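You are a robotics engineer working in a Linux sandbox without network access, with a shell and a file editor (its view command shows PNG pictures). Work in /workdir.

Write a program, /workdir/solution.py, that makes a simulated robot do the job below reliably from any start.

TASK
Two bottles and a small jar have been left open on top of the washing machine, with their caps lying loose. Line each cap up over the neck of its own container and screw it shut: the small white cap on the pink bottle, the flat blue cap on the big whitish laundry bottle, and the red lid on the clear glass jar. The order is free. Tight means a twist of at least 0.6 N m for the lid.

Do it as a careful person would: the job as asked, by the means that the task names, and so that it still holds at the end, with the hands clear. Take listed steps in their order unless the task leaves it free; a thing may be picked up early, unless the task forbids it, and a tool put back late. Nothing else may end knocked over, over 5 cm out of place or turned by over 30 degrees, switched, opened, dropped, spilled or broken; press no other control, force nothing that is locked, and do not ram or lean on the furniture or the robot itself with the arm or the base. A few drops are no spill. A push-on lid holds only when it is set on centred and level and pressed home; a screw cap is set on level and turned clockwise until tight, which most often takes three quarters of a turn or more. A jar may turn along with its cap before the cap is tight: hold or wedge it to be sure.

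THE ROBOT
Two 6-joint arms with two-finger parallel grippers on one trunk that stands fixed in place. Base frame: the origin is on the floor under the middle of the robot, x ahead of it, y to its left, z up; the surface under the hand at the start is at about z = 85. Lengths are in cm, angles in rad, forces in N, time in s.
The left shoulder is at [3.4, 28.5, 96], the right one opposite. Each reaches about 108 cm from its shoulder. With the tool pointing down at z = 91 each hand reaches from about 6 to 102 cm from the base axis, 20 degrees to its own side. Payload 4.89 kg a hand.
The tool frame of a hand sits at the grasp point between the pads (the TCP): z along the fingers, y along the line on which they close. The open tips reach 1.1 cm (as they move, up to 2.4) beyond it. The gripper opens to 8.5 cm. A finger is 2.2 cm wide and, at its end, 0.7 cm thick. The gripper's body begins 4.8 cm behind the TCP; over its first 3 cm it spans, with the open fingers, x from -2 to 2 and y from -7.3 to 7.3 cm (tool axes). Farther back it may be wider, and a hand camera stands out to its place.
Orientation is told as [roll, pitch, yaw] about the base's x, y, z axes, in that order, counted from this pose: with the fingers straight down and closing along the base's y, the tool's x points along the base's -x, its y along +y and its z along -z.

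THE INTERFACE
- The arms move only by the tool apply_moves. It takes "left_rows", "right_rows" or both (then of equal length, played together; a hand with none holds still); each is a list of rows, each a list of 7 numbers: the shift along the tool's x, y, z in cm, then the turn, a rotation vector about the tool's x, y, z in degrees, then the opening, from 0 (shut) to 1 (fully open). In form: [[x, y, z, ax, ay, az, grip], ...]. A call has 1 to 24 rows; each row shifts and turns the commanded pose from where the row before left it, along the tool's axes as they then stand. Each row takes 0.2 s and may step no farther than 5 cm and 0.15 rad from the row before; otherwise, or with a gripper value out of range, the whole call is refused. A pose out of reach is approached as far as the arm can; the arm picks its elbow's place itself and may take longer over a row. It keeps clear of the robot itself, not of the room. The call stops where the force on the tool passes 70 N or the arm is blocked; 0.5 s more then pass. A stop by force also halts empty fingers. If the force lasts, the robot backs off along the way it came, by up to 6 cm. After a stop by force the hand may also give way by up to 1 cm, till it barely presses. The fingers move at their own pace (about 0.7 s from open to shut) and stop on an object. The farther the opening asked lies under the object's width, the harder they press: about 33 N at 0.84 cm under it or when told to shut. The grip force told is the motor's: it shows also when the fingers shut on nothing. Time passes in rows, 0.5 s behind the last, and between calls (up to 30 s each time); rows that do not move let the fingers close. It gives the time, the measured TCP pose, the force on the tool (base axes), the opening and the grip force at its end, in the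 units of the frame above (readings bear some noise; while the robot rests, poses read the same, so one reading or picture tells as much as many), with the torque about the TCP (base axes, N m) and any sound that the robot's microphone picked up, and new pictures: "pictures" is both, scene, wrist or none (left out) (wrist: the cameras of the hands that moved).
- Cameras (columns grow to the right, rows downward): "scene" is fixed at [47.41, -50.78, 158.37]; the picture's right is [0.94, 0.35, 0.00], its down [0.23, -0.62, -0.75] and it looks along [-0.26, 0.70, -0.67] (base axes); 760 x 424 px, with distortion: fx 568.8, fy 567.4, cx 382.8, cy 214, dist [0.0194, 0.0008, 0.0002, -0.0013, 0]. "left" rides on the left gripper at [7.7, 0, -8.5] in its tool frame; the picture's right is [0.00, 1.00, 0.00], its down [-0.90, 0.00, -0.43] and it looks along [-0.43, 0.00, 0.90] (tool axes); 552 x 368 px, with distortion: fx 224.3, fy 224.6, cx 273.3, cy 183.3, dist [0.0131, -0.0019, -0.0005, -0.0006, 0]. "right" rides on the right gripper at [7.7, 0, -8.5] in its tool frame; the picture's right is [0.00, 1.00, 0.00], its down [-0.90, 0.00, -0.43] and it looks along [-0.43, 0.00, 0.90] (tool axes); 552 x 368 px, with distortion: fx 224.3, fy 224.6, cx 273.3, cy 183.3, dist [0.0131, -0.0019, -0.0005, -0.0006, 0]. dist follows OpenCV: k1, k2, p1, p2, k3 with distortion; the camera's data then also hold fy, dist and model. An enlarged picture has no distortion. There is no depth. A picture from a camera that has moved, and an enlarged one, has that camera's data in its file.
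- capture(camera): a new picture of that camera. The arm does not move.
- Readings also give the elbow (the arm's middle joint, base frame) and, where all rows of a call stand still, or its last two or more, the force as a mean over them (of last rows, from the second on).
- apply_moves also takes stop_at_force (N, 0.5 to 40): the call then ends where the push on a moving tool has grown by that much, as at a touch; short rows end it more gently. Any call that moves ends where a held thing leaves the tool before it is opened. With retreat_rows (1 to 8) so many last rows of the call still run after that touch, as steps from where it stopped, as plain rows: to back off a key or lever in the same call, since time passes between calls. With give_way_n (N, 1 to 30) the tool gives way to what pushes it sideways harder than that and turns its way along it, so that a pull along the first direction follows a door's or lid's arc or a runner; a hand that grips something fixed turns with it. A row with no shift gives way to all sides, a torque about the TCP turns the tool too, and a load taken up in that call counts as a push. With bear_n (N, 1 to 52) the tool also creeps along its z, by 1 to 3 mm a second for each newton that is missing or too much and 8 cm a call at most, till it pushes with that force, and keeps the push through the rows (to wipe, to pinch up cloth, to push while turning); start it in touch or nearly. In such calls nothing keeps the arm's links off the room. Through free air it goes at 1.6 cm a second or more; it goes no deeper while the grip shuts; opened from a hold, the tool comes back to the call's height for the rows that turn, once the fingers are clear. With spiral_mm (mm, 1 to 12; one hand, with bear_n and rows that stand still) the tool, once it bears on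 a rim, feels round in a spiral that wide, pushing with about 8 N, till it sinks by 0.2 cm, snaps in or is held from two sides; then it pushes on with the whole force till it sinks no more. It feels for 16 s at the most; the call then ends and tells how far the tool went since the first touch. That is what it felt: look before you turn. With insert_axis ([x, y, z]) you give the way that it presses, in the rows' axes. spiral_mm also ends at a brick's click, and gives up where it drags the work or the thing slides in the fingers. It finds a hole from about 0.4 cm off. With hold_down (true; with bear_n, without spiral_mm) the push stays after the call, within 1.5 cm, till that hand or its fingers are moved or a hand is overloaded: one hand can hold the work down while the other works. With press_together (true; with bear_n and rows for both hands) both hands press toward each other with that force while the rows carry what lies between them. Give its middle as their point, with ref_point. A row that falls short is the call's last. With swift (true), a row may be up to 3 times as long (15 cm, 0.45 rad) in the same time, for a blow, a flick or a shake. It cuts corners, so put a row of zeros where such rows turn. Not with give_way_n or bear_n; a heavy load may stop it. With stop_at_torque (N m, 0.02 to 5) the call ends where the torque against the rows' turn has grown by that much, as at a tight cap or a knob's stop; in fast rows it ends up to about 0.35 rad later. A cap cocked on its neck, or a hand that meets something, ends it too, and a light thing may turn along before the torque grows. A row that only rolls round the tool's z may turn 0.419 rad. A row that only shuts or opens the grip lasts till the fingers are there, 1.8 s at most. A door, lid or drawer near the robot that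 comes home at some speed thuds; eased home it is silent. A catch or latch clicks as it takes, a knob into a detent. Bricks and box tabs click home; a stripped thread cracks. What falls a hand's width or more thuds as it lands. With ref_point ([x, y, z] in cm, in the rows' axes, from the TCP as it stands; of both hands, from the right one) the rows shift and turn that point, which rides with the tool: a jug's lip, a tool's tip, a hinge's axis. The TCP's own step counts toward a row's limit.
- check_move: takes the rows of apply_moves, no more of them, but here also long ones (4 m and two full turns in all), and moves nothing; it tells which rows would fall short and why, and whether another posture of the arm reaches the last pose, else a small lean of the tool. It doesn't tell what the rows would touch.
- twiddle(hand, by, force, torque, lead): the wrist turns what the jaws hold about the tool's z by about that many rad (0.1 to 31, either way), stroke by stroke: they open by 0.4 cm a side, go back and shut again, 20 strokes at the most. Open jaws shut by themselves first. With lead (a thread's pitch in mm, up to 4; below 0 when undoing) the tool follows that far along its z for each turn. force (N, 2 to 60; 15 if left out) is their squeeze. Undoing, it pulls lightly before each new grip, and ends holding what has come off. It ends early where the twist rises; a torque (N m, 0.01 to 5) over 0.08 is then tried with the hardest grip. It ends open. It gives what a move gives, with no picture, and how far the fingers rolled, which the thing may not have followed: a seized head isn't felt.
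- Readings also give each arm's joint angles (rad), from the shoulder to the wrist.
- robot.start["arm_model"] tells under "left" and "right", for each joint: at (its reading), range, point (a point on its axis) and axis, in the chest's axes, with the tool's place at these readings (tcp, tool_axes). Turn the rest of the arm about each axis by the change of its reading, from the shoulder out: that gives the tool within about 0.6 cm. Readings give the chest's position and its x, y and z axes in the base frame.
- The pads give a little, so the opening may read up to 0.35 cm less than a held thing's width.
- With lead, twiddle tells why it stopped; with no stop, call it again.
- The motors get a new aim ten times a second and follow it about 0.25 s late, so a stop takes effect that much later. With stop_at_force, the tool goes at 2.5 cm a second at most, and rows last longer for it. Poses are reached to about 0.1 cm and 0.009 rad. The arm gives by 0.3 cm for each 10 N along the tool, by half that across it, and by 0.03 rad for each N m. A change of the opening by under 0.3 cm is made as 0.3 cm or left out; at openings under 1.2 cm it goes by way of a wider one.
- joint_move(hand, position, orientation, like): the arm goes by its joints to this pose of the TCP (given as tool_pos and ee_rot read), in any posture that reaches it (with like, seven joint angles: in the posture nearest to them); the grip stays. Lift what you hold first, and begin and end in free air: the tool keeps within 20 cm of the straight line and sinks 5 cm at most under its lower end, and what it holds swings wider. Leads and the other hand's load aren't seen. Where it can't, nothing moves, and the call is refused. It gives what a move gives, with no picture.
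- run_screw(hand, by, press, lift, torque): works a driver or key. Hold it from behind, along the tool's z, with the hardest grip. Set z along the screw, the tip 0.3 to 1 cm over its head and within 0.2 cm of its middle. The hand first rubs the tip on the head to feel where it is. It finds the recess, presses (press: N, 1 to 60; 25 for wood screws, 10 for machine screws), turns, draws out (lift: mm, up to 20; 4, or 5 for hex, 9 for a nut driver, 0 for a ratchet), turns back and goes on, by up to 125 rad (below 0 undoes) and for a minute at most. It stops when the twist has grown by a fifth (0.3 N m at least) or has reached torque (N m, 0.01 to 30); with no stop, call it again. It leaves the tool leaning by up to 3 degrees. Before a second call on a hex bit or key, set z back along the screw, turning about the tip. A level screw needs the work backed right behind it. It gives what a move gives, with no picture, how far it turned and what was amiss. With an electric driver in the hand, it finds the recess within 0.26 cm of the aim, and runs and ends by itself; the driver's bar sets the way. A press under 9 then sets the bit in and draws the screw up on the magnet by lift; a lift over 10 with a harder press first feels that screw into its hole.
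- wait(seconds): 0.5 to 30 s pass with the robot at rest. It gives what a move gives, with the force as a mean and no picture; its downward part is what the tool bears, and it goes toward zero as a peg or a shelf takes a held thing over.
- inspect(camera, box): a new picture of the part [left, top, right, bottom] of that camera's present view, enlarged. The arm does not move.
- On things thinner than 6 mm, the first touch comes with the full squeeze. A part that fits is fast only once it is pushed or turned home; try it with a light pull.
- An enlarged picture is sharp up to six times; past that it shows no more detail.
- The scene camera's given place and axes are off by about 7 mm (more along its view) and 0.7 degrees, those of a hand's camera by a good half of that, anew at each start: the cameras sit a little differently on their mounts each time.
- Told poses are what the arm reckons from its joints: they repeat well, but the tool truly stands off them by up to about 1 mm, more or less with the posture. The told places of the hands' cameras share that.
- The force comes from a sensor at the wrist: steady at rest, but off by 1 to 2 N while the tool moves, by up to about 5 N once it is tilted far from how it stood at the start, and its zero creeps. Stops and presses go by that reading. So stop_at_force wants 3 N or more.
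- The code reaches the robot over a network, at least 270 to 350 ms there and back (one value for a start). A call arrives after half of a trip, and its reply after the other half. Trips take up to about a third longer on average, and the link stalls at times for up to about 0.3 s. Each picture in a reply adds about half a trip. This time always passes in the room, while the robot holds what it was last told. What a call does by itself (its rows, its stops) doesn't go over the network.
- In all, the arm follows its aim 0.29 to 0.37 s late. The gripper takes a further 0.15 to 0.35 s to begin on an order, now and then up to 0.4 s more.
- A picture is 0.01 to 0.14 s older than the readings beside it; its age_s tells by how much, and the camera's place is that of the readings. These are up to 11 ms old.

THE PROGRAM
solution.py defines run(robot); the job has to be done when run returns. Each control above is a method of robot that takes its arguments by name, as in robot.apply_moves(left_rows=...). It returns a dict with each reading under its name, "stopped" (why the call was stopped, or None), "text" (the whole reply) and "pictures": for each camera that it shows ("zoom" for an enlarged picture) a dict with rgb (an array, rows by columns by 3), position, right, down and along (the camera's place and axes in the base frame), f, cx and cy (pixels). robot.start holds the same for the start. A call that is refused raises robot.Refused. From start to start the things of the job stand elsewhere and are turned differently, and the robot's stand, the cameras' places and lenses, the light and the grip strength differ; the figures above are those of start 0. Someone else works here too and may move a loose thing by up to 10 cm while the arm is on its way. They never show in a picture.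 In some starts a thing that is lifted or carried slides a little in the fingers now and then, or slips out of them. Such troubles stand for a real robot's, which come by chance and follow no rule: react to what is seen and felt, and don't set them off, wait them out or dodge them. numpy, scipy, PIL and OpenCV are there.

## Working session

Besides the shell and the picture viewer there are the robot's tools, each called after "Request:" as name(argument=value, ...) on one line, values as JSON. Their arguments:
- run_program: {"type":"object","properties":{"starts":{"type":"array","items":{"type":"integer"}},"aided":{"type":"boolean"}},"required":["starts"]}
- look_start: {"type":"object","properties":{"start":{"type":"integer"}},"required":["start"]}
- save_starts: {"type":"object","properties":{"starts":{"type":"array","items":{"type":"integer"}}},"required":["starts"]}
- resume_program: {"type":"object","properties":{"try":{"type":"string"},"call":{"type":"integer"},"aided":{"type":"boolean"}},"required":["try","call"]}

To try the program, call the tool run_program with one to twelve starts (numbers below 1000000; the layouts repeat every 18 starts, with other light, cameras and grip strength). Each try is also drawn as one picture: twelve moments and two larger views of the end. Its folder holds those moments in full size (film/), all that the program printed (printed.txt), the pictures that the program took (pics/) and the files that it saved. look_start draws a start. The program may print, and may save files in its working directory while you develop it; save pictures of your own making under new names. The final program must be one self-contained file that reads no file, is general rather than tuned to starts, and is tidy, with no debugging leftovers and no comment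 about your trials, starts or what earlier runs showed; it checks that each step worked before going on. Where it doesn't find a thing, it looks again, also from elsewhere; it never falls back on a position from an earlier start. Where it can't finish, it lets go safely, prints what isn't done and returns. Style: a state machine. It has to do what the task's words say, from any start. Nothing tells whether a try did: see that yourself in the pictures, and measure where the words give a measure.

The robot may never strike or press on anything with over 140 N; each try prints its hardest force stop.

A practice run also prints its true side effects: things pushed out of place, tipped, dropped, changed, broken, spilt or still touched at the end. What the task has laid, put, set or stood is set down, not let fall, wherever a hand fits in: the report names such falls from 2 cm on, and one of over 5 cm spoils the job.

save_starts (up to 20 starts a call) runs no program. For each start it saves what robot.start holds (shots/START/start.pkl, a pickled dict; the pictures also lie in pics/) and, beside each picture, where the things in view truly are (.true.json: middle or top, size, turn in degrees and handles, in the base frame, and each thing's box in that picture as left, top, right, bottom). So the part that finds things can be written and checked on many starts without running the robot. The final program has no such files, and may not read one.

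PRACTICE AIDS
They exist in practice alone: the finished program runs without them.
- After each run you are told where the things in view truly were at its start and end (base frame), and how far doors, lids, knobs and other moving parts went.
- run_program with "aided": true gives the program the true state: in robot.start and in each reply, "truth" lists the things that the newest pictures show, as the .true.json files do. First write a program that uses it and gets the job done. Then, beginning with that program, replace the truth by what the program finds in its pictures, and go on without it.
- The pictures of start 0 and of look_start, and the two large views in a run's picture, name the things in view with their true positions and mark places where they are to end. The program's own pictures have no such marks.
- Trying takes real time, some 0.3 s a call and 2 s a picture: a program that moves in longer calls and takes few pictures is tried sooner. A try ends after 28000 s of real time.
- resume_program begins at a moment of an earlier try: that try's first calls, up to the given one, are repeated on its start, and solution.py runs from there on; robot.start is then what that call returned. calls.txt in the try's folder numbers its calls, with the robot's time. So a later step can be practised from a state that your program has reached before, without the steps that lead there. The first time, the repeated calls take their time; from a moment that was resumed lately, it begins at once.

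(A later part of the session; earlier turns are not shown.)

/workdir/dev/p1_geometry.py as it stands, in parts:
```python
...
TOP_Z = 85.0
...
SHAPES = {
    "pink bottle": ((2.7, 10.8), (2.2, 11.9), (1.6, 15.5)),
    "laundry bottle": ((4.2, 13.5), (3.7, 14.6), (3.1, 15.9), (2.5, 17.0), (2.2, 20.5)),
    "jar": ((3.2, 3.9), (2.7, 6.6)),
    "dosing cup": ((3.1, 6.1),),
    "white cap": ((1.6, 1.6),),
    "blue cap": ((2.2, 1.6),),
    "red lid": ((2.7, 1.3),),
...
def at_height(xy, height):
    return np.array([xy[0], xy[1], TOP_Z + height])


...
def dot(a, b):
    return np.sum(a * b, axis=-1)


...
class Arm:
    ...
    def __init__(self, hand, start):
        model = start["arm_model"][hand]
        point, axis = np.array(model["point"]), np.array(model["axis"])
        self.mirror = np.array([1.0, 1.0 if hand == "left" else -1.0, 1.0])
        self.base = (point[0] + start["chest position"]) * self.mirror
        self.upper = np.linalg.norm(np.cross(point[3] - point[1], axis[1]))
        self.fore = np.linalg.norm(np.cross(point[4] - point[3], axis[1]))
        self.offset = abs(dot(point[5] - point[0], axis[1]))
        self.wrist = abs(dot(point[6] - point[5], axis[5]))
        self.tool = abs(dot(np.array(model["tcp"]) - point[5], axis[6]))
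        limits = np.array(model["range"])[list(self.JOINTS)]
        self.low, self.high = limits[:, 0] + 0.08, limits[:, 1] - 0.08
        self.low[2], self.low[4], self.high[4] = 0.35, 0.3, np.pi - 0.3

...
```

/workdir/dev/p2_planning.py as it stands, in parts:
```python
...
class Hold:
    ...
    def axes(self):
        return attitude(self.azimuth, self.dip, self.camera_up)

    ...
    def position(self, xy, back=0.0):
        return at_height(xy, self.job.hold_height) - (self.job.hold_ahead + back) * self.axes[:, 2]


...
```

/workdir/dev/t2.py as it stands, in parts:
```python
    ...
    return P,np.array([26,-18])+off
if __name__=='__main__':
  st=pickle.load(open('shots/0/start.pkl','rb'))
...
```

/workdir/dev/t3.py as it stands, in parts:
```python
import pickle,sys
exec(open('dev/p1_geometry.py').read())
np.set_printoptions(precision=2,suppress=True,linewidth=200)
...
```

View /workdir/v/a.png

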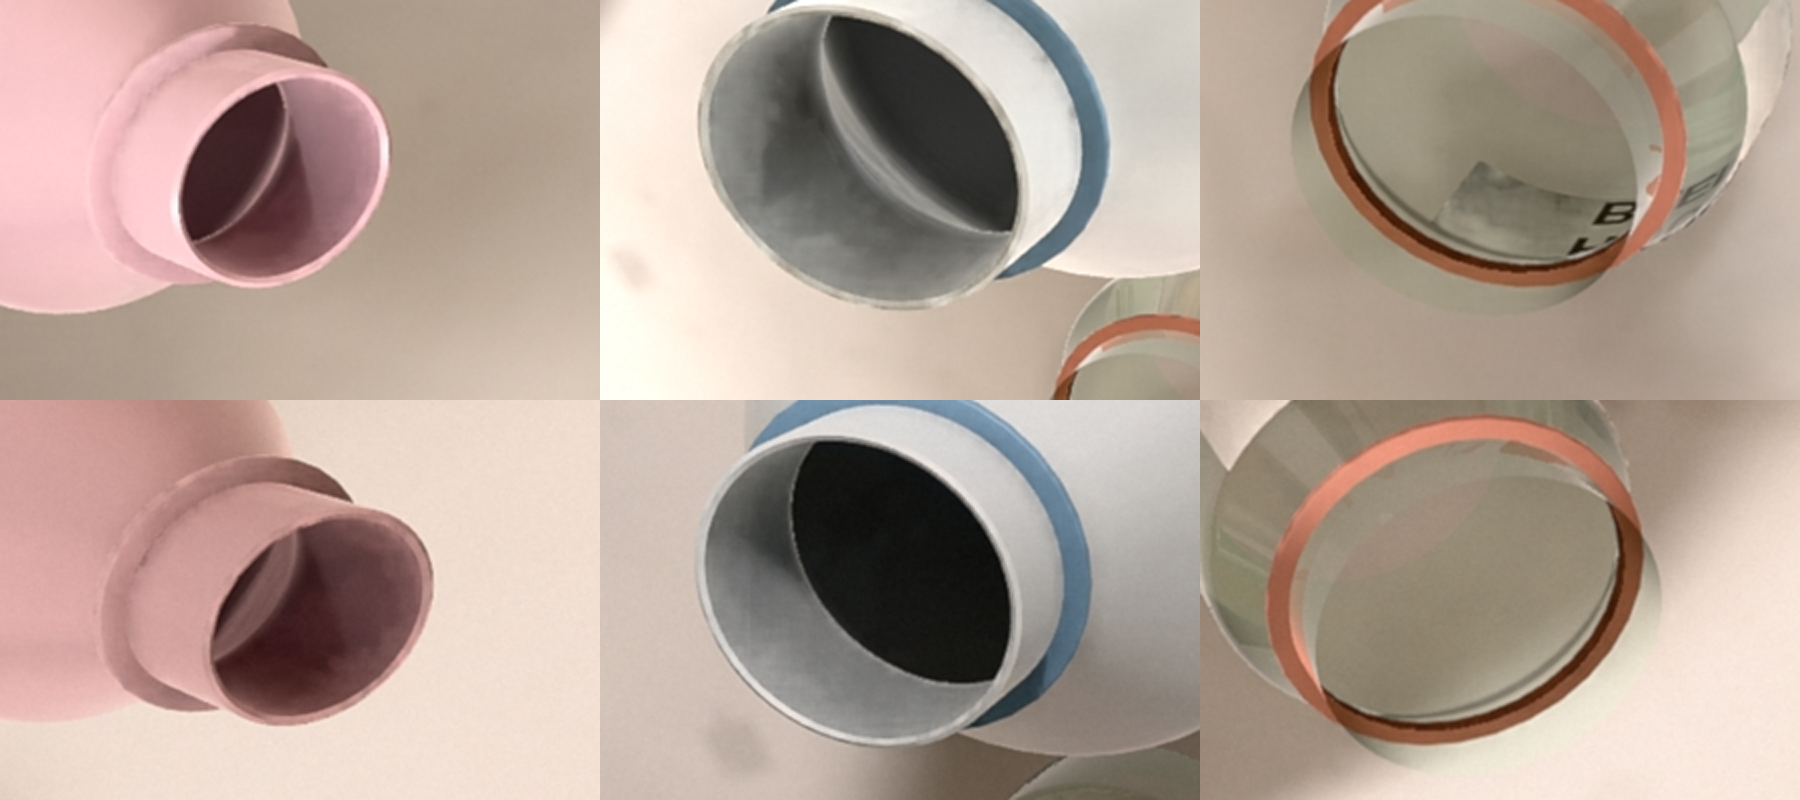

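```bash
cd /workdir && cat > dev/q1.py <<'E'
import pickle,glob,time,sys
exec(open('dev/p1_geometry.py').read())
np.set_printoptions(precision=2,suppress=True,linewidth=200)
class View:
    def __init__(s,pic,err=np.zeros(6)):
        rgb=pic['rgb']; s.focal=np.array([pic['f'],pic.get('fy',pic['f'])]); s.centre=np.array([pic['cx'],pic['cy']])
        if 'dist' in pic:
            K=np.array([[s.focal[0],0,s.centre[0]],[0,s.focal[1],s.centre[1]],[0,0,1]])
            rgb=cv2.remap(rgb,*cv2.initUndistortRectifyMap(K,np.array(pic['dist'],float),None,K,rgb.shape[1::-1],cv2.CV_32FC1),cv2.INTER_CUBIC,borderMode=cv2.BORDER_REPLICATE)
        s.told=(np.array(pic['position'],float),np.array([pic['right'],pic['down'],pic['along']],float).T)
        s.lab=lab=cv2.GaussianBlur(cv2.cvtColor(rgb.astype(np.float32)/255,cv2.COLOR_RGB2Lab),(0,0),1.0)
        t=((cv2.Scharr(lab,-1,1,0)+1j*cv2.Scharr(lab,-1,0,1))**2).sum(-1)
        m=(np.sqrt(np.abs(t))/32).astype(np.float32); a=np.angle(t)/2; cx,sy=np.cos(a).astype(np.float32),np.sin(a).astype(np.float32)
        y,x=np.indices(m.shape,dtype=np.float32)
        b=cv2.remap(m,x-cx,y-sy,cv2.INTER_LINEAR); f=cv2.remap(m,x+cx,y+sy,cv2.INTER_LINEAR)
        s.noise=noise=max(np.median(m),0.08)
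        pk=(m>=b)&(m>f)&(m>2.5*noise); pk[:2]=pk[-2:]=pk[:,:2]=pk[:,-2:]=False
        n=np.c_[cx[pk],sy[pk]]; sh=0.5*(b-f)[pk]/(b-2*m+f)[pk]
        p=np.c_[x[pk],y[pk]]+sh[:,None]*n; tt=np.c_[-n[:,1],n[:,0]]*0.5
        s.rays=np.concatenate([(np.array([p-tt,p+tt])-s.centre)/s.focal,np.ones((2,len(p),1))],-1)
        s.w=np.clip((m[pk]/noise-2.0)/3.0,0,1)
        s.set(err)
    def set(s,err):
        s.position=s.told[0]+s.told[1]@err[:3]; s.axes=s.told[1]@Rotation.from_rotvec(err[3:]).as_matrix()
    def plane(s,h):
        r=s.rays@s.axes.T; ok=r[0,:,2]<-0.3
        p=s.position[:2]+r[:,ok,:2]*((TOP_Z+h-s.position[2])/r[:,ok,2:])
        t=p[1]-p[0]; L=np.linalg.norm(t,axis=1)
        return p.mean(0),np.c_[-t[:,1],t[:,0]]/L[:,None],L*s.w[ok]
    def project(s,P):
        q=(P-s.position)@s.axes; return q[...,:2]/q[...,2:]*s.focal+s.centre
def fit(v,R,h,guess,search=1.2):
    p,n,L=v.plane(h); near=np.linalg.norm(p-guess,axis=1)<R+search*1.5; p,n,L=p[near],n[near],L[near]
    res=0.05; N=int(2*search/res)
    c=np.vstack([p+R*n,p-R*n])-guess
    H=np.histogram2d(c[:,0],c[:,1],N,[[-search,search]]*2,weights=np.r_[L,L])[0]
    H=cv2.GaussianBlur(H,(0,0),2.0); c=guess+(np.array(np.unravel_index(H.argmax(),H.shape))+.5)*res-search
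    r=R
    for tol in (0.2,0.15,0.1,0.08,0.06,0.06):
        d=p-c; D=np.linalg.norm(d,axis=1); u=d/D[:,None]; e=D-r
        w=L*(np.abs(dot(u,n))>0.94)*np.maximum(0,1-(e/tol)**2)**2
        A=np.c_[u,np.ones(len(u))]; x=np.linalg.solve(A.T@(A*w[:,None])+np.eye(3)*0.05,A.T@(w*e)); c=c+x[:2]; r+=x[2]
    b=np.bincount(((np.arctan2(u[:,1],u[:,0])/np.pi+1)*18).astype(int)%36,L*(w>0),36)/(2*np.pi*R/36)
    return c,r,np.minimum(b*1.3,1).mean()
F={'white cap':(1.6,1.6),'blue cap':(2.2,1.6),'red lid':(2.7,1.3),'pink bottle':(1.2,14.8),'laundry bottle':(1.8,19.8),'jar':(2.7,4.6)}
if __name__=='__main__':
  acc={n:np.zeros((61,120)) for n in F}
  for f in sorted(glob.glob('runs/010*/survey.pkl')):
    D=pickle.load(open(f,'rb')); T={n:np.array(t['centre'][:2]) for n,t in D['truth'].items()}
    Z=[(s['hand'],s['name'],View(s['pic'])) for s in D['shots'] if 'name' in s]
    obs=[]
    for h,n,v in Z:
        c,r,q=fit(v,*F[n],T[n],1.5)
        if q>0.75: obs.append((h,n,v,(np.r_[c,TOP_Z+F[n][1]]-v.position)@v.axes,r))
    def res(x):
        o=[]
        for h,n,v,ray,r in obs:
            v.set(x[:6] if h=='left' else x[6:12]); d=v.axes@ray; hh=F[n][1]+x[12+list(F).index(n)]; k=(TOP_Z+hh-v.position[2])/d[2]
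            o+=list((v.position+k*d)[:2]-T[n])
        return np.r_[np.array(o)/0.05,x[:12]/np.tile([.4]*3+[.007]*3,2),x[12:15]/0.01,x[15:]/0.5]
    sol=least_squares(res,np.zeros(18),loss='soft_l1'); x=sol.x
    print(f,len(obs),len(Z),x[:3],x[3:6]*57,x[6:9],x[9:12]*57,x[15:],'rms',np.std(sol.fun[:-18])*.05)
    for h,n,v in Z:
        v.set(x[:6] if h=='left' else x[6:12])
        for i,dh in enumerate(np.arange(-30,31)*0.05+(0 if 'cap' in n or 'lid' in n else -0.8 if n!='jar' else 0.3)):
            p,nn,L=v.plane(F[n][1]+dh); d=p-T[n]; Dd=np.linalg.norm(d,axis=1); ok=(np.abs(dot(d/Dd[:,None],nn))>0.95)&(Dd<3.6)
            acc[n][i]+=np.bincount((Dd[ok]/0.03).astype(int),L[ok]/Dd[ok],121)[:120]
  ims=[]
  from scipy.ndimage import maximum_filter
  for n,a in acc.items():
    a=cv2.GaussianBlur(a,(0,0),0.7); off=(0 if 'cap' in n or 'lid' in n else -0.8 if n!='jar' else 0.3)
    pk=np.argwhere((a==maximum_filter(a,5))&(a>0.3*a.max()))
    print(n,[(round((j+.5)*.03,2),round(F[n][1]+off+(i-30)*.05,2),round(a[i,j]/a.max(),2)) for i,j in sorted(pk.tolist(),key=lambda q:-a[q[0],q[1]])][:7])
E
python3 dev/q1.py | sed 's/np.float64//g'
```

```text
runs/010_start10/survey.pkl 28 34 [-0.26  0.05  0.31] [-0.06  0.36  0.05] [-0.31 -0.1   0.34] [ 0.34 -0.09  0.05] [0.33 0.22 0.31] rms 0.07234163571528728
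runs/010_start12/survey.pkl 32 33 [ 0.04  0.22 -0.29] [ 0.38  0.32 -0.01] [-0.39 -0.22 -0.17] [-0.15  0.04  0.59] [0.05 0.06 0.01] rms 0.03723635425357755
runs/010_start15/survey.pkl 33 33 [-0.1   0.14  0.14] [ 0.12 -0.21  0.14] [ 0.17  0.23 -0.6 ] [-0.31  0.41 -0.04] [-0.04  0.07  0.11] rms 0.045564110015916794
runs/010_start17/survey.pkl 30 33 [ 0.26 -0.24  0.42] [-0.05 -0.54  0.08] [ 0.43 -0.07  0.09] [-0.27 -0.01 -0.17] [0.01 0.02 0.11] rms 0.07585590138228854
runs/010_start2/survey.pkl 31 36 [ 0.03  0.38 -0.47] [-0.07  0.38 -0.11] [ 0.18 -0.29 -0.1 ] [-0.17  0.13 -0.45] [-0.1   0.01 -0.01] rms 0.049989490159180215
runs/010_start8/survey.pkl 29 33 [-0.31 -0.01 -0.26] [ 0.18 -0.17  0.22] [ 0.14 -0.28  0.01] [-0.22 -0.18  0.14] [0.19 0.15 0.21] rms 0.036799299622962606
white cap [(1.54, 1.6, (1.0)), (1.6, 0.25, (0.43))]
blue cap [(2.15, 1.5, (1.0)), (2.23, 0.15, (0.54)), (2.42, 2.45, (0.32))]
red lid [(2.69, 1.3, (1.0)), (2.75, 0.15, (0.55))]
pink bottle [(1.21, 14.8, (1.0)), (1.57, 13.15, (0.57)), (1.33, 13.45, (0.49)), (1.19, 12.65, (0.35)), (0.97, 12.9, (0.34)), (1.09, 12.7, (0.34)), (1.06, 12.55, (0.33))]
laundry bottle [(1.81, 19.9, (1.0)), (2.17, 18.15, (0.69)), (1.91, 18.3, (0.61)), (2.15, 18.65, (0.44)), (1.75, 17.65, (0.43))]
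jar [(2.38, 4.7, (1.0)), (2.69, 4.65, (0.89)), (2.44, 5.95, (0.76)), (2.27, 5.1, (0.73)), (2.5, 5.25, (0.67)), (2.62, 4.35, (0.66)), (3.25, 3.4, (0.58))]
```

```bash
cd /workdir && cat > dev/q2.py <<'E'
exec(open('dev/q1.py').read().split("if __name__")[0])
F={'white cap':(1.55,1.55),'blue cap':(2.15,1.5),'red lid':(2.69,1.3),'pink bottle':(1.21,14.8),'laundry bottle':(1.81,19.9),'jar':(2.69,4.65)}
for f in sorted(glob.glob('runs/010*/survey.pkl')):
    D=pickle.load(open(f,'rb')); T={n:np.array(t['centre'][:2]) for n,t in D['truth'].items()}
    Z=[(s['hand'],s['name'],View(s['pic']),s['tag'][:2]) for s in D['shots'] if 'name' in s]
    obs=[]
    for h,n,v,tag in Z:
        c,r,q=fit(v,*F[n],T[n],1.5)
        if q>0.7: obs.append((h,n,v,(np.r_[c,TOP_Z+F[n][1]]-v.position)@v.axes,r,q,tag))
    N=list(F)
    def res(x,full=False):
        o=[]
        for h,n,v,ray,r,q,tag in obs:
            i=N.index(n); v.set(x[:6] if h=='left' else x[6:12]); d=v.axes@ray; k=(TOP_Z+F[n][1]+x[24+i]-v.position[2])/d[2]
            o.append([*((v.position+k*d)[:2]-x[12+2*i:14+2*i]),(r*k-F[n][0])])
        if full: return np.array(o)
        return np.r_[(np.array(o)/[0.04,0.04,0.03]).ravel(),x[:12]/np.tile([.3]*3+[.005]*3,2),x[24:]/HS]
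    for HS in (0.01,0.2):
        sol=least_squares(res,np.r_[np.zeros(12),np.array([T[n] for n in N]).ravel(),np.zeros(6)],loss='soft_l1'); x=sol.x; o=res(x,True)
        print(f[5:17],len(obs),x[:3],x[3:6]*57,x[6:9],x[9:12]*57,x[24:],'rms',o.std(0)*10)
        print('    err mm',10*(x[12:24].reshape(6,2)-[T[n] for n in N]).ravel())
    print('    dr',[round(float(np.median([r[2] for r,b in zip(o,obs) if b[1]==n])),3) for n in N],'worst',[(b[0],b[1],b[6],round(b[5],2),r) for r,b in zip(o,obs) if np.abs(r).max()>0.1])
E
python3 dev/q2.py | sed 's/np.float64//g'
```

```text
010_start10/ 30 [-0.36  0.11  0.36] [ 0.05  0.57 -0.01] [-0.28 -0.22  0.36] [ 0.17 -0.05  0.06] [ 0.  0. -0.  0. -0.  0.] rms [0.55 0.41 0.3 ]
    err mm [ 0.55  0.91  0.9   2.07  0.49  0.77  3.36  1.4   1.16 -0.46  1.28  1.21]
010_start10/ 30 [-0.42  0.19  0.39] [0.14 0.63 0.08] [-0.34 -0.11  0.42] [0.3  0.02 0.14] [ 0.07  0.14 -0.07  0.15 -0.12  0.03] rms [0.5  0.33 0.29]
    err mm [ 0.58  1.11  1.01  1.7   0.45  0.77  2.02  0.48  1.97 -0.68  1.09  1.  ]
    dr [0.022, 0.011, -0.011, -0.02, -0.001, 0.038] worst [('left', 'blue cap', 's0', (0.96), array([-0.06, -0.1 , -0.01])), ('right', 'jar', 's0', (1.0), array([ 0.11, -0.  ,  0.05]))]
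010_start12/ 33 [-0.01  0.26 -0.22] [ 0.44  0.35 -0.09] [-0.41 -0.02 -0.08] [0.12 0.04 0.53] [ 0.  0. -0.  0. -0.  0.] rms [0.25 0.22 0.19]
    err mm [ 0.09 -0.63 -0.12 -0.73  0.3  -0.4   0.72 -0.44 -0.05 -0.38 -0.26 -0.74]
010_start12/ 33 [-0.04  0.19 -0.14] [ 0.37  0.38 -0.06] [-0.44 -0.08 -0.  ] [0.06 0.08 0.55] [ 0.03  0.08 -0.06 -0.   -0.12 -0.01] rms [0.23 0.18 0.19]
    err mm [ 0.34 -0.53  0.18 -1.17  0.46 -0.27  0.59 -0.98  0.16 -0.55 -0.43 -0.91]
    dr [0.003, 0.004, -0.025, 0.007, 0.007, 0.025] worst []
010_start15/ 33 [-0.14  0.07  0.29] [ 0.05 -0.23  0.22] [ 0.3   0.31 -0.45] [-0.18  0.2  -0.04] [ 0.  0. -0.  0. -0.  0.] rms [0.23 0.21 0.21]
    err mm [ 0.26 -0.47  0.52 -0.91  0.17  0.22  0.93 -1.78 -0.76  0.48  0.1  -0.63]
010_start15/ 33 [-0.14  0.08  0.33] [ 0.07 -0.21  0.21] [ 0.27  0.32 -0.41] [-0.15  0.25 -0.04] [ 0.01  0.04 -0.09 -0.01 -0.07  0.03] rms [0.21 0.21 0.2 ]
    err mm [ 0.35 -0.39  0.59 -1.09  0.25 -0.07  0.97 -1.99 -0.49  0.32  0.03 -0.6 ]
    dr [-0.0, 0.005, -0.028, 0.005, -0.002, 0.011] worst []
010_start17/ 30 [ 0.09 -0.2   0.42] [-0.06 -0.32 -0.14] [0.35 0.04 0.14] [-0.18  0.04 -0.31] [ 0.  0.  0. -0. -0.  0.] rms [0.32 0.53 0.24]
    err mm [ 0.98 -0.96  0.76 -1.36  1.46 -1.01  0.25 -0.99  0.95 -0.06  1.05 -0.93]
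010_start17/ 30 [ 0.09 -0.24  0.49] [-0.11 -0.32 -0.14] [ 0.34 -0.    0.2 ] [-0.24  0.05 -0.3 ] [ 0.07  0.11  0.08 -0.03 -0.1   0.08] rms [0.32 0.44 0.21]
    err mm [ 1.12 -0.53  0.94 -1.32  1.63 -0.12  0.21 -1.03  1.16 -0.3   1.02 -0.61]
    dr [-0.001, 0.006, -0.036, -0.017, -0.024, 0.013] worst [('left', 'pink bottle', 's1', (1.0), array([ 0.01,  0.11, -0.04]))]
010_start2/s 32 [ 0.09  0.32 -0.53] [-0.15  0.23  0.12] [ 0.21 -0.12 -0.17] [ 0.05  0.02 -0.23] [ 0.    0.   -0.    0.   -0.01  0.  ] rms [0.23 0.3  0.19]
    err mm [-0.5  -1.13  0.05 -1.2  -0.6  -0.88  0.23 -1.52 -0.61 -0.54 -0.26 -1.25]
010_start2/s 32 [ 0.14  0.24 -0.42] [-0.22  0.16  0.07] [ 0.24 -0.2  -0.05] [-0.02 -0.01 -0.23] [ 0.01  0.03 -0.02 -0.01 -0.21  0.  ] rms [0.21 0.13 0.19]
    err mm [-0.61 -0.92 -0.12 -1.48 -0.63 -0.45 -0.48 -1.82 -0.21 -0.87 -0.79 -1.2 ]
    dr [0.001, 0.007, -0.021, -0.016, 0.021, 0.022] worst []
010_start8/s 30 [-0.37  0.02 -0.18] [ 0.24 -0.04  0.05] [ 0.13 -0.26  0.12] [-0.17 -0.13  0.02] [ 0.  0. -0.  0. -0.  0.] rms [0.23 0.24 0.25]
    err mm [0.65 0.4  0.81 0.6  0.9  0.71 1.06 0.71 0.71 0.58 0.95 0.64]
010_start8/s 30 [-0.38  0.04 -0.15] [ 0.27 -0.02  0.02] [ 0.11 -0.21  0.15] [-0.11 -0.09  0.01] [ 0.02  0.06 -0.14  0.05 -0.03  0.05] rms [0.25 0.19 0.23]
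    err mm [ 0.77  0.53  0.8   0.49  1.23 -0.09  0.53  0.85  0.93  0.72  0.55  0.95]
    dr [0.009, 0.014, -0.015, -0.019, -0.003, 0.036] worst []
```

```bash
cd /workdir && cat > dev/q3.py <<'E'
exec(open('dev/q1.py').read().split("if __name__")[0])
F={'white cap':(1.55,1.55),'blue cap':(2.15,1.5),'red lid':(2.67,1.3),'pink bottle':(1.21,14.8),'laundry bottle':(1.81,19.8),'jar':(2.71,4.65),'dosing cup':(2.9,6.0)}
ST={}
ang=np.linspace(0,2*np.pi,16,endpoint=False); U=np.c_[np.cos(ang),np.sin(ang),0*ang]
def samp(v,P):
    p=v.project(P).astype(np.float32)
    return cv2.remap(v.lab,p[None,:,0],p[None,:,1],cv2.INTER_LINEAR,borderMode=cv2.BORDER_REPLICATE)[0]
for f in sorted(glob.glob('runs/010*/survey.pkl')):
    D=pickle.load(open(f,'rb')); T={n:np.array(t['centre'][:2]) for n,t in D['truth'].items()}
    T['dosing cup']=np.array([70,-8])+T['towel']-[61.5,58.3]
    for s in D['shots']:
        if 'wide' in s['tag']: continue
        v=View(s['pic'])
        for n in ([s['name']] if 'name' in s else F):
            R,h=F[n]; u=v.project(at_height(T[n],h))
            if not(10<u[0]<540 and 10<u[1]<(360 if 'name' in s else 215)): continue
            c,r,q=fit(v,R,h,T[n],1.2)
            bg=np.median(samp(v,np.vstack([at_height(T[n],0)+k*U for k in (4.5,6)])),0)
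            cen=np.median(samp(v,at_height(c,h)+0.55*R*U),0); ring=np.median(samp(v,at_height(c,h)+0.94*R*U),0)
            ST.setdefault((n,'name' in s),[]).append([q,r,*bg,*(cen-bg),*(ring-bg)])
print('q r | bg Lab | centre dLab | ring dLab')
for k in sorted(ST):
    a=np.array(ST[k]); g=a[a[:,0]>0.55]; print(k,len(a),len(g),'q pct',np.percentile(a[:,0],[5,25,50]))
    for p in (0,50,100): print('    ',np.round(np.percentile(g,p,axis=0),1))
E
python3 dev/q3.py
```

```text
q r | bg Lab | centre dLab | ring dLab
('blue cap', False) 36 36 q pct [0.59 0.7  0.76]
     [  0.6   2.   68.8  -2.9  -3.8 -20.6 -15.4 -25.5 -21.2 -10.6 -18.6]
     [  0.8   2.2  91.9   0.5   9.5 -12.8  -8.1 -22.8 -13.8  -5.7 -15.7]
     [ 1.   2.3 99.9  4.3 20.1 -1.4 -5.1 -2.3 -0.9 -2.  -0.8]
('blue cap', True) 36 36 q pct [0.92 0.96 0.99]
     [  0.9   2.1  61.6  -2.7  -3.5 -23.2 -14.6 -26.3 -21.7 -14.6 -26.2]
     [  1.    2.2  86.5   1.3  10.6 -15.4  -8.3 -23.4 -15.4  -8.2 -22.7]
     [  1.    2.2  99.8   4.1  19.6  -6.5  -4.8  -9.9  -7.   -4.6 -10.2]
('dosing cup', False) 12 2 q pct [0.34 0.43 0.46]
     [  0.6   2.8  76.9  -0.9   2.7 -48.7  -6.6 -22.2 -25.7  -6.6 -19.8]
     [  0.6   2.9  77.4   0.3   6.3 -44.4  -5.6 -20.2 -12.8  -6.1 -16.7]
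     [  0.7   2.9  77.9   1.5  10.  -40.   -4.7 -18.3   0.2  -5.5 -13.6]
('jar', False) 27 25 q pct [0.43 0.74 0.84]
     [  0.6   2.7  57.6  -3.2   1.2 -15.8  -4.1  -0.7 -24.2   3.4   4. ]
     [  0.9   2.8  80.7   1.6  12.4  -5.7  -3.    1.2 -16.6   7.1   6.7]
     [ 1.   2.9 98.1  4.2 20.8 15.2  5.3  4.4  0.7 11.5  9.6]
('jar', True) 36 35 q pct [0.75 1.   1.  ]
     [  0.7   2.7  55.3  -2.9   1.2 -19.6  -5.1  -1.2 -31.7  17.3  12.7]
     [  1.    2.7  73.7   2.   12.   -3.1  -3.5   1.  -23.2  21.2  15.3]
     [ 1.   2.8 91.9  4.2 21.1 16.6  0.4  3.5 -0.3 25.7 17.8]
('laundry bottle', False) 14 11 q pct [0.49 0.57 0.63]
     [  0.6   1.7  66.9  -3.3  -4.  -72.3  -3.1  -5.5 -36.9  -2.6  -4.7]
     [  0.7   1.7  83.3   0.2   7.  -55.1  -1.7  -3.2 -22.4  -1.9  -3.8]
     [  0.8   1.8  99.8   3.2  12.9 -35.1  -0.    6.4 -13.4  -0.7   1.7]
('laundry bottle', True) 31 31 q pct [0.57 0.89 0.99]
     [  0.6   1.8  28.3  -4.5  -6.6 -78.6  -3.7  -7.2 -55.3  -3.4  -6.8]
     [  1.    1.8  79.8  -0.5   6.7 -52.3  -1.   -2.2 -32.8  -0.9  -1.8]
     [ 1.   1.9 96.8  1.4 15.1  4.4  0.6  6.1 13.9  0.5  3.6]
('pink bottle', False) 15 14 q pct [0.55 0.7  0.81]
     [  0.6   1.1  68.8  -2.9  -4.2 -60.5   9.6  -4.6 -34.    6.5  -3.4]
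     [  0.8   1.1  87.8   1.4   9.9 -49.1  11.7  -2.  -25.    9.   -0.9]
     [  1.    1.2  99.3   4.8  14.2 -36.2  22.8   6.4 -17.4  15.8   4.1]
('pink bottle', True) 32 28 q pct [0.39 0.93 1.  ]
     [  0.6   1.1  58.   -1.9  -4.5 -64.4   0.1  -8.1 -47.    1.8  -6.6]
     [  1.    1.2  76.9   3.   11.2 -38.4  11.9  -3.4 -28.8  12.5  -2.2]
     [  1.    1.2  99.4  12.9  18.8 -23.7  21.8   7.1  -3.   16.2   5.9]
('red lid', False) 22 20 q pct [0.54 0.64 0.79]
     [  0.6   2.6  66.7  -3.1  -3.7 -18.6   9.1   5.3 -21.    7.9   5.1]
     [  0.8   2.7  91.1   1.    5.9 -16.2  21.7  14.9 -15.6  16.   10.8]
     [ 0.9  2.7 99.8  3.6 16.  -3.9 25.4 26.8 -7.  23.1 22.1]
('red lid', True) 31 31 q pct [0.94 0.98 0.99]
     [  0.8   2.6  59.3  -3.3  -1.9 -21.1   6.6   8.  -21.2   4.9   9.3]
     [  1.    2.7  94.3   0.1   6.7 -16.8  22.   16.3 -16.9  21.7  16.1]
     [ 1.   2.7 99.9  3.9 14.1  4.  26.7 28.4 -1.4 26.5 28.5]
('white cap', False) 36 26 q pct [0.26 0.41 0.75]
     [ 0.6  1.5 64.8 -2.9  1.7 -2.9 -1.4 -8.8 -9.7 -0.7 -3. ]
     [ 0.8  1.5 88.9  1.4 11.1  2.5  0.5 -1.4 -2.   0.3 -1.2]
     [ 1.   1.6 99.7  4.  21.7 14.4  3.7  0.2  8.3  2.9  0.9]
('white cap', True) 36 36 q pct [0.67 0.87 0.97]
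     [  0.6   1.5  61.8  -2.8   1.6 -14.4  -0.7 -12.8 -28.6  -0.7 -12.6]
     [ 1.   1.6 85.5  1.6 11.4  2.9  0.4 -1.6  3.3  0.4 -1.6]
     [ 1.   1.6 99.3  3.8 20.8 12.7  1.3  0.5 12.5  1.1  2.4]
```

```bash
cd /workdir && cat > dev/q4.py <<'E'
exec(open('dev/q1.py').read().split("if __name__")[0])
F={'white cap':(1.55,1.55,(-35,-3.5,-14),(20,5,8)),'blue cap':(2.15,1.5,(-50,-30,-50),(10,-3,-6)),'red lid':(2.67,1.3,(-50,7,3),(10,50,50)),
'pink bottle':(1.21,14.8,(-100,4,-20),(-12,40,9)),'laundry bottle':(1.81,19.8,(-100,-8,-18),(-12,3,8)),'jar':(2.65,4.65,(-45,-8,-8),(15,6,10)),'dosing cup':(2.9,6.0,(-90,-30,-50),(-10,-2,-6))}
res=0.25; gx=np.arange(20,90,res); gy=np.arange(-32,56,res); G=np.stack(np.meshgrid(gx,gy,indexing='ij'),-1)
def samp(v,P,img=None):
    p=v.project(P).astype(np.float32)
    return cv2.remap(v.lab if img is None else img,p[...,0],p[...,1],cv2.INTER_LINEAR,borderValue=(np.nan,)*3)
def smap(v,n):
    R,h,lo,hi=F[n]; p,nn,L=v.plane(h); c=np.vstack([p+R*nn,p-R*nn])
    H=np.histogram2d(c[:,0],c[:,1],[len(gx),len(gy)],[[gx[0]-res/2,gx[-1]+res/2],[gy[0]-res/2,gy[-1]+res/2]],weights=np.r_[L,L])[0]
    s=1.0; A=(cv2.GaussianBlur(H,(0,0),s)-cv2.GaussianBlur(H,(0,0),4*s))*s*s/R
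    col=samp(v,np.dstack([G,np.full(G.shape[:2],TOP_Z+h)]))-v.white
    ok=np.all((col>lo)&(col<hi),-1).astype(np.float32); ok=cv2.blur(ok,(5,5))
    return cv2.GaussianBlur(cv2.dilate(np.maximum(A,0)*ok,np.ones((3,3))),(0,0),1.2)
ims=[]
for f in sorted(glob.glob('runs/010*/survey.pkl'))+sorted(glob.glob('runs/009*/survey.pkl')):
    D=pickle.load(open(f,'rb')); T={n:np.array(t['centre'][:2]) for n,t in D['truth'].items()}
    off=T['towel']-[61.5,58.3]; T['dosing cup']=np.array([70,-8])+off
    t=time.time()
    V=[View({**s['pic'],'rgb':s['pic']['rgb'][:212]}) for s in D['shots'] if len(s['tag'])==2]
    for v in V:
        a=v.lab.reshape(-1,3); v.white=np.median(a[a[:,0]>=np.median(a[:,0])],0)
    o=[]
    for n in F:
        M=[smap(v,n) for v in V]; d=np.linalg.norm(G-T[n],axis=-1); S=sum(M)
        o.append(f"{n[:4]} {S[d<1].max():.1f}/{S[d>2.5].max():.1f} "+''.join('+' if m[d<1.2].max()>max(.1,m[d>2.5].max()) else '.' if m[d<1.2].max()<.1 else '-' for m in M))
    Ls=np.array([samp(v,np.dstack([G,np.full(G.shape[:2],TOP_Z)]))[...,0]/v.white[0] for v in V])
    import warnings; warnings.simplefilter('ignore')
    m=np.nan_to_num(np.nanmedian(Ls,0),nan=0.8); ims.append((np.clip(m*200,0,255)).astype(np.uint8)[::-1,::-1])
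    print(f[5:16],' | '.join(o),'%.1f'%(time.time()-t))
cv2.imwrite('v/a.png',np.vstack([np.hstack(ims[:5]),np.hstack(ims[5:10])]))
E
python3 dev/q4.py
```

```text
010_start10 whit 2.5/0.3 ++++++ | blue 1.6/0.1 ...+++ | red  1.8/0.1 .++++. | pink 0.6/0.1 .....+ | laun 0.8/0.5 ..--.. | jar 0.8/0.5 ...+.+ | dosi 0.8/0.2 ..++.. 1.0
010_start12 whit 2.3/0.6 ++++++ | blue 2.8/0.4 ++++++ | red  2.3/0.2 +++++. | pink 1.4/0.1 ++..+. | laun 1.2/1.0 ..++.. | jar 1.8/0.4 ++.-++ | dosi 0.8/0.2 ..++.. 0.8
010_start15 whit 1.6/0.5 +++..+ | blue 2.6/0.3 ++++++ | red  1.4/0.5 .+++-. | pink 1.1/0.2 ++..+. | laun 0.8/0.6 ..+... | jar 1.3/0.2 +++... | dosi 0.7/0.1 ..++.. 0.7
010_start17 whit 2.3/0.7 +++++. | blue 3.2/0.3 ++++++ | red  0.8/0.2 .+..+. | pink 0.9/0.2 +....+ | laun 2.1/1.2 .-+--. | jar 2.8/0.3 ++++++ | dosi 0.7/0.3 ..++.. 0.8
010_start2/ whit 2.0/0.5 ++++++ | blue 2.3/0.4 ++++++ | red  2.0/0.2 .++++. | pink 0.8/0.4 +....+ | laun 1.0/0.6 ..+-.. | jar 1.3/0.4 +.++.+ | dosi 0.7/0.3 ..++.. 0.8
010_start8/ whit 1.9/0.4 ++++++ | blue 3.5/0.3 ++++++ | red  1.1/0.1 .+.++. | pink 0.6/0.2 +.++.. | laun 1.2/0.6 ..++.. | jar 0.8/0.3 ..++.. | dosi 0.8/0.3 ..++.. 0.8
009_start10 whit 2.1/0.3 .+++++ | blue 1.5/0.1 .+..++ | red  1.8/0.1 .++++. | pink 0.5/0.1 .....+ | laun 0.6/0.4 ...+.. | jar 0.5/0.4 .....+ | dosi 0.6/0.2 ..++.. 0.8
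009_start15 whit 1.4/0.5 .+++.+ | blue 2.5/0.3 +++.++ | red  1.3/0.5 .+++-. | pink 1.8/0.2 ++..++ | laun 0.5/0.3 ..+... | jar 1.5/0.2 .+++.+ | dosi 0.7/0.2 ..++.. 0.8
009_start3/ whit 2.3/0.4 .++++- | blue 2.9/0.4 +++-++ | red  1.5/0.1 .++++. | pink 0.9/0.2 +....+ | laun 0.5/0.6 ..-... | jar 1.1/0.3 +.+..+ | dosi 0.6/0.2 ..++.. 0.8
009_start4/ whit 1.7/0.4 .++++. | blue 2.6/0.4 ++++++ | red  1.5/0.1 .+.++. | pink 1.6/0.2 ++..++ | laun 1.1/0.4 ..++.. | jar 1.2/0.3 +.+..+ | dosi 0.8/0.4 ..++.. 0.8
```

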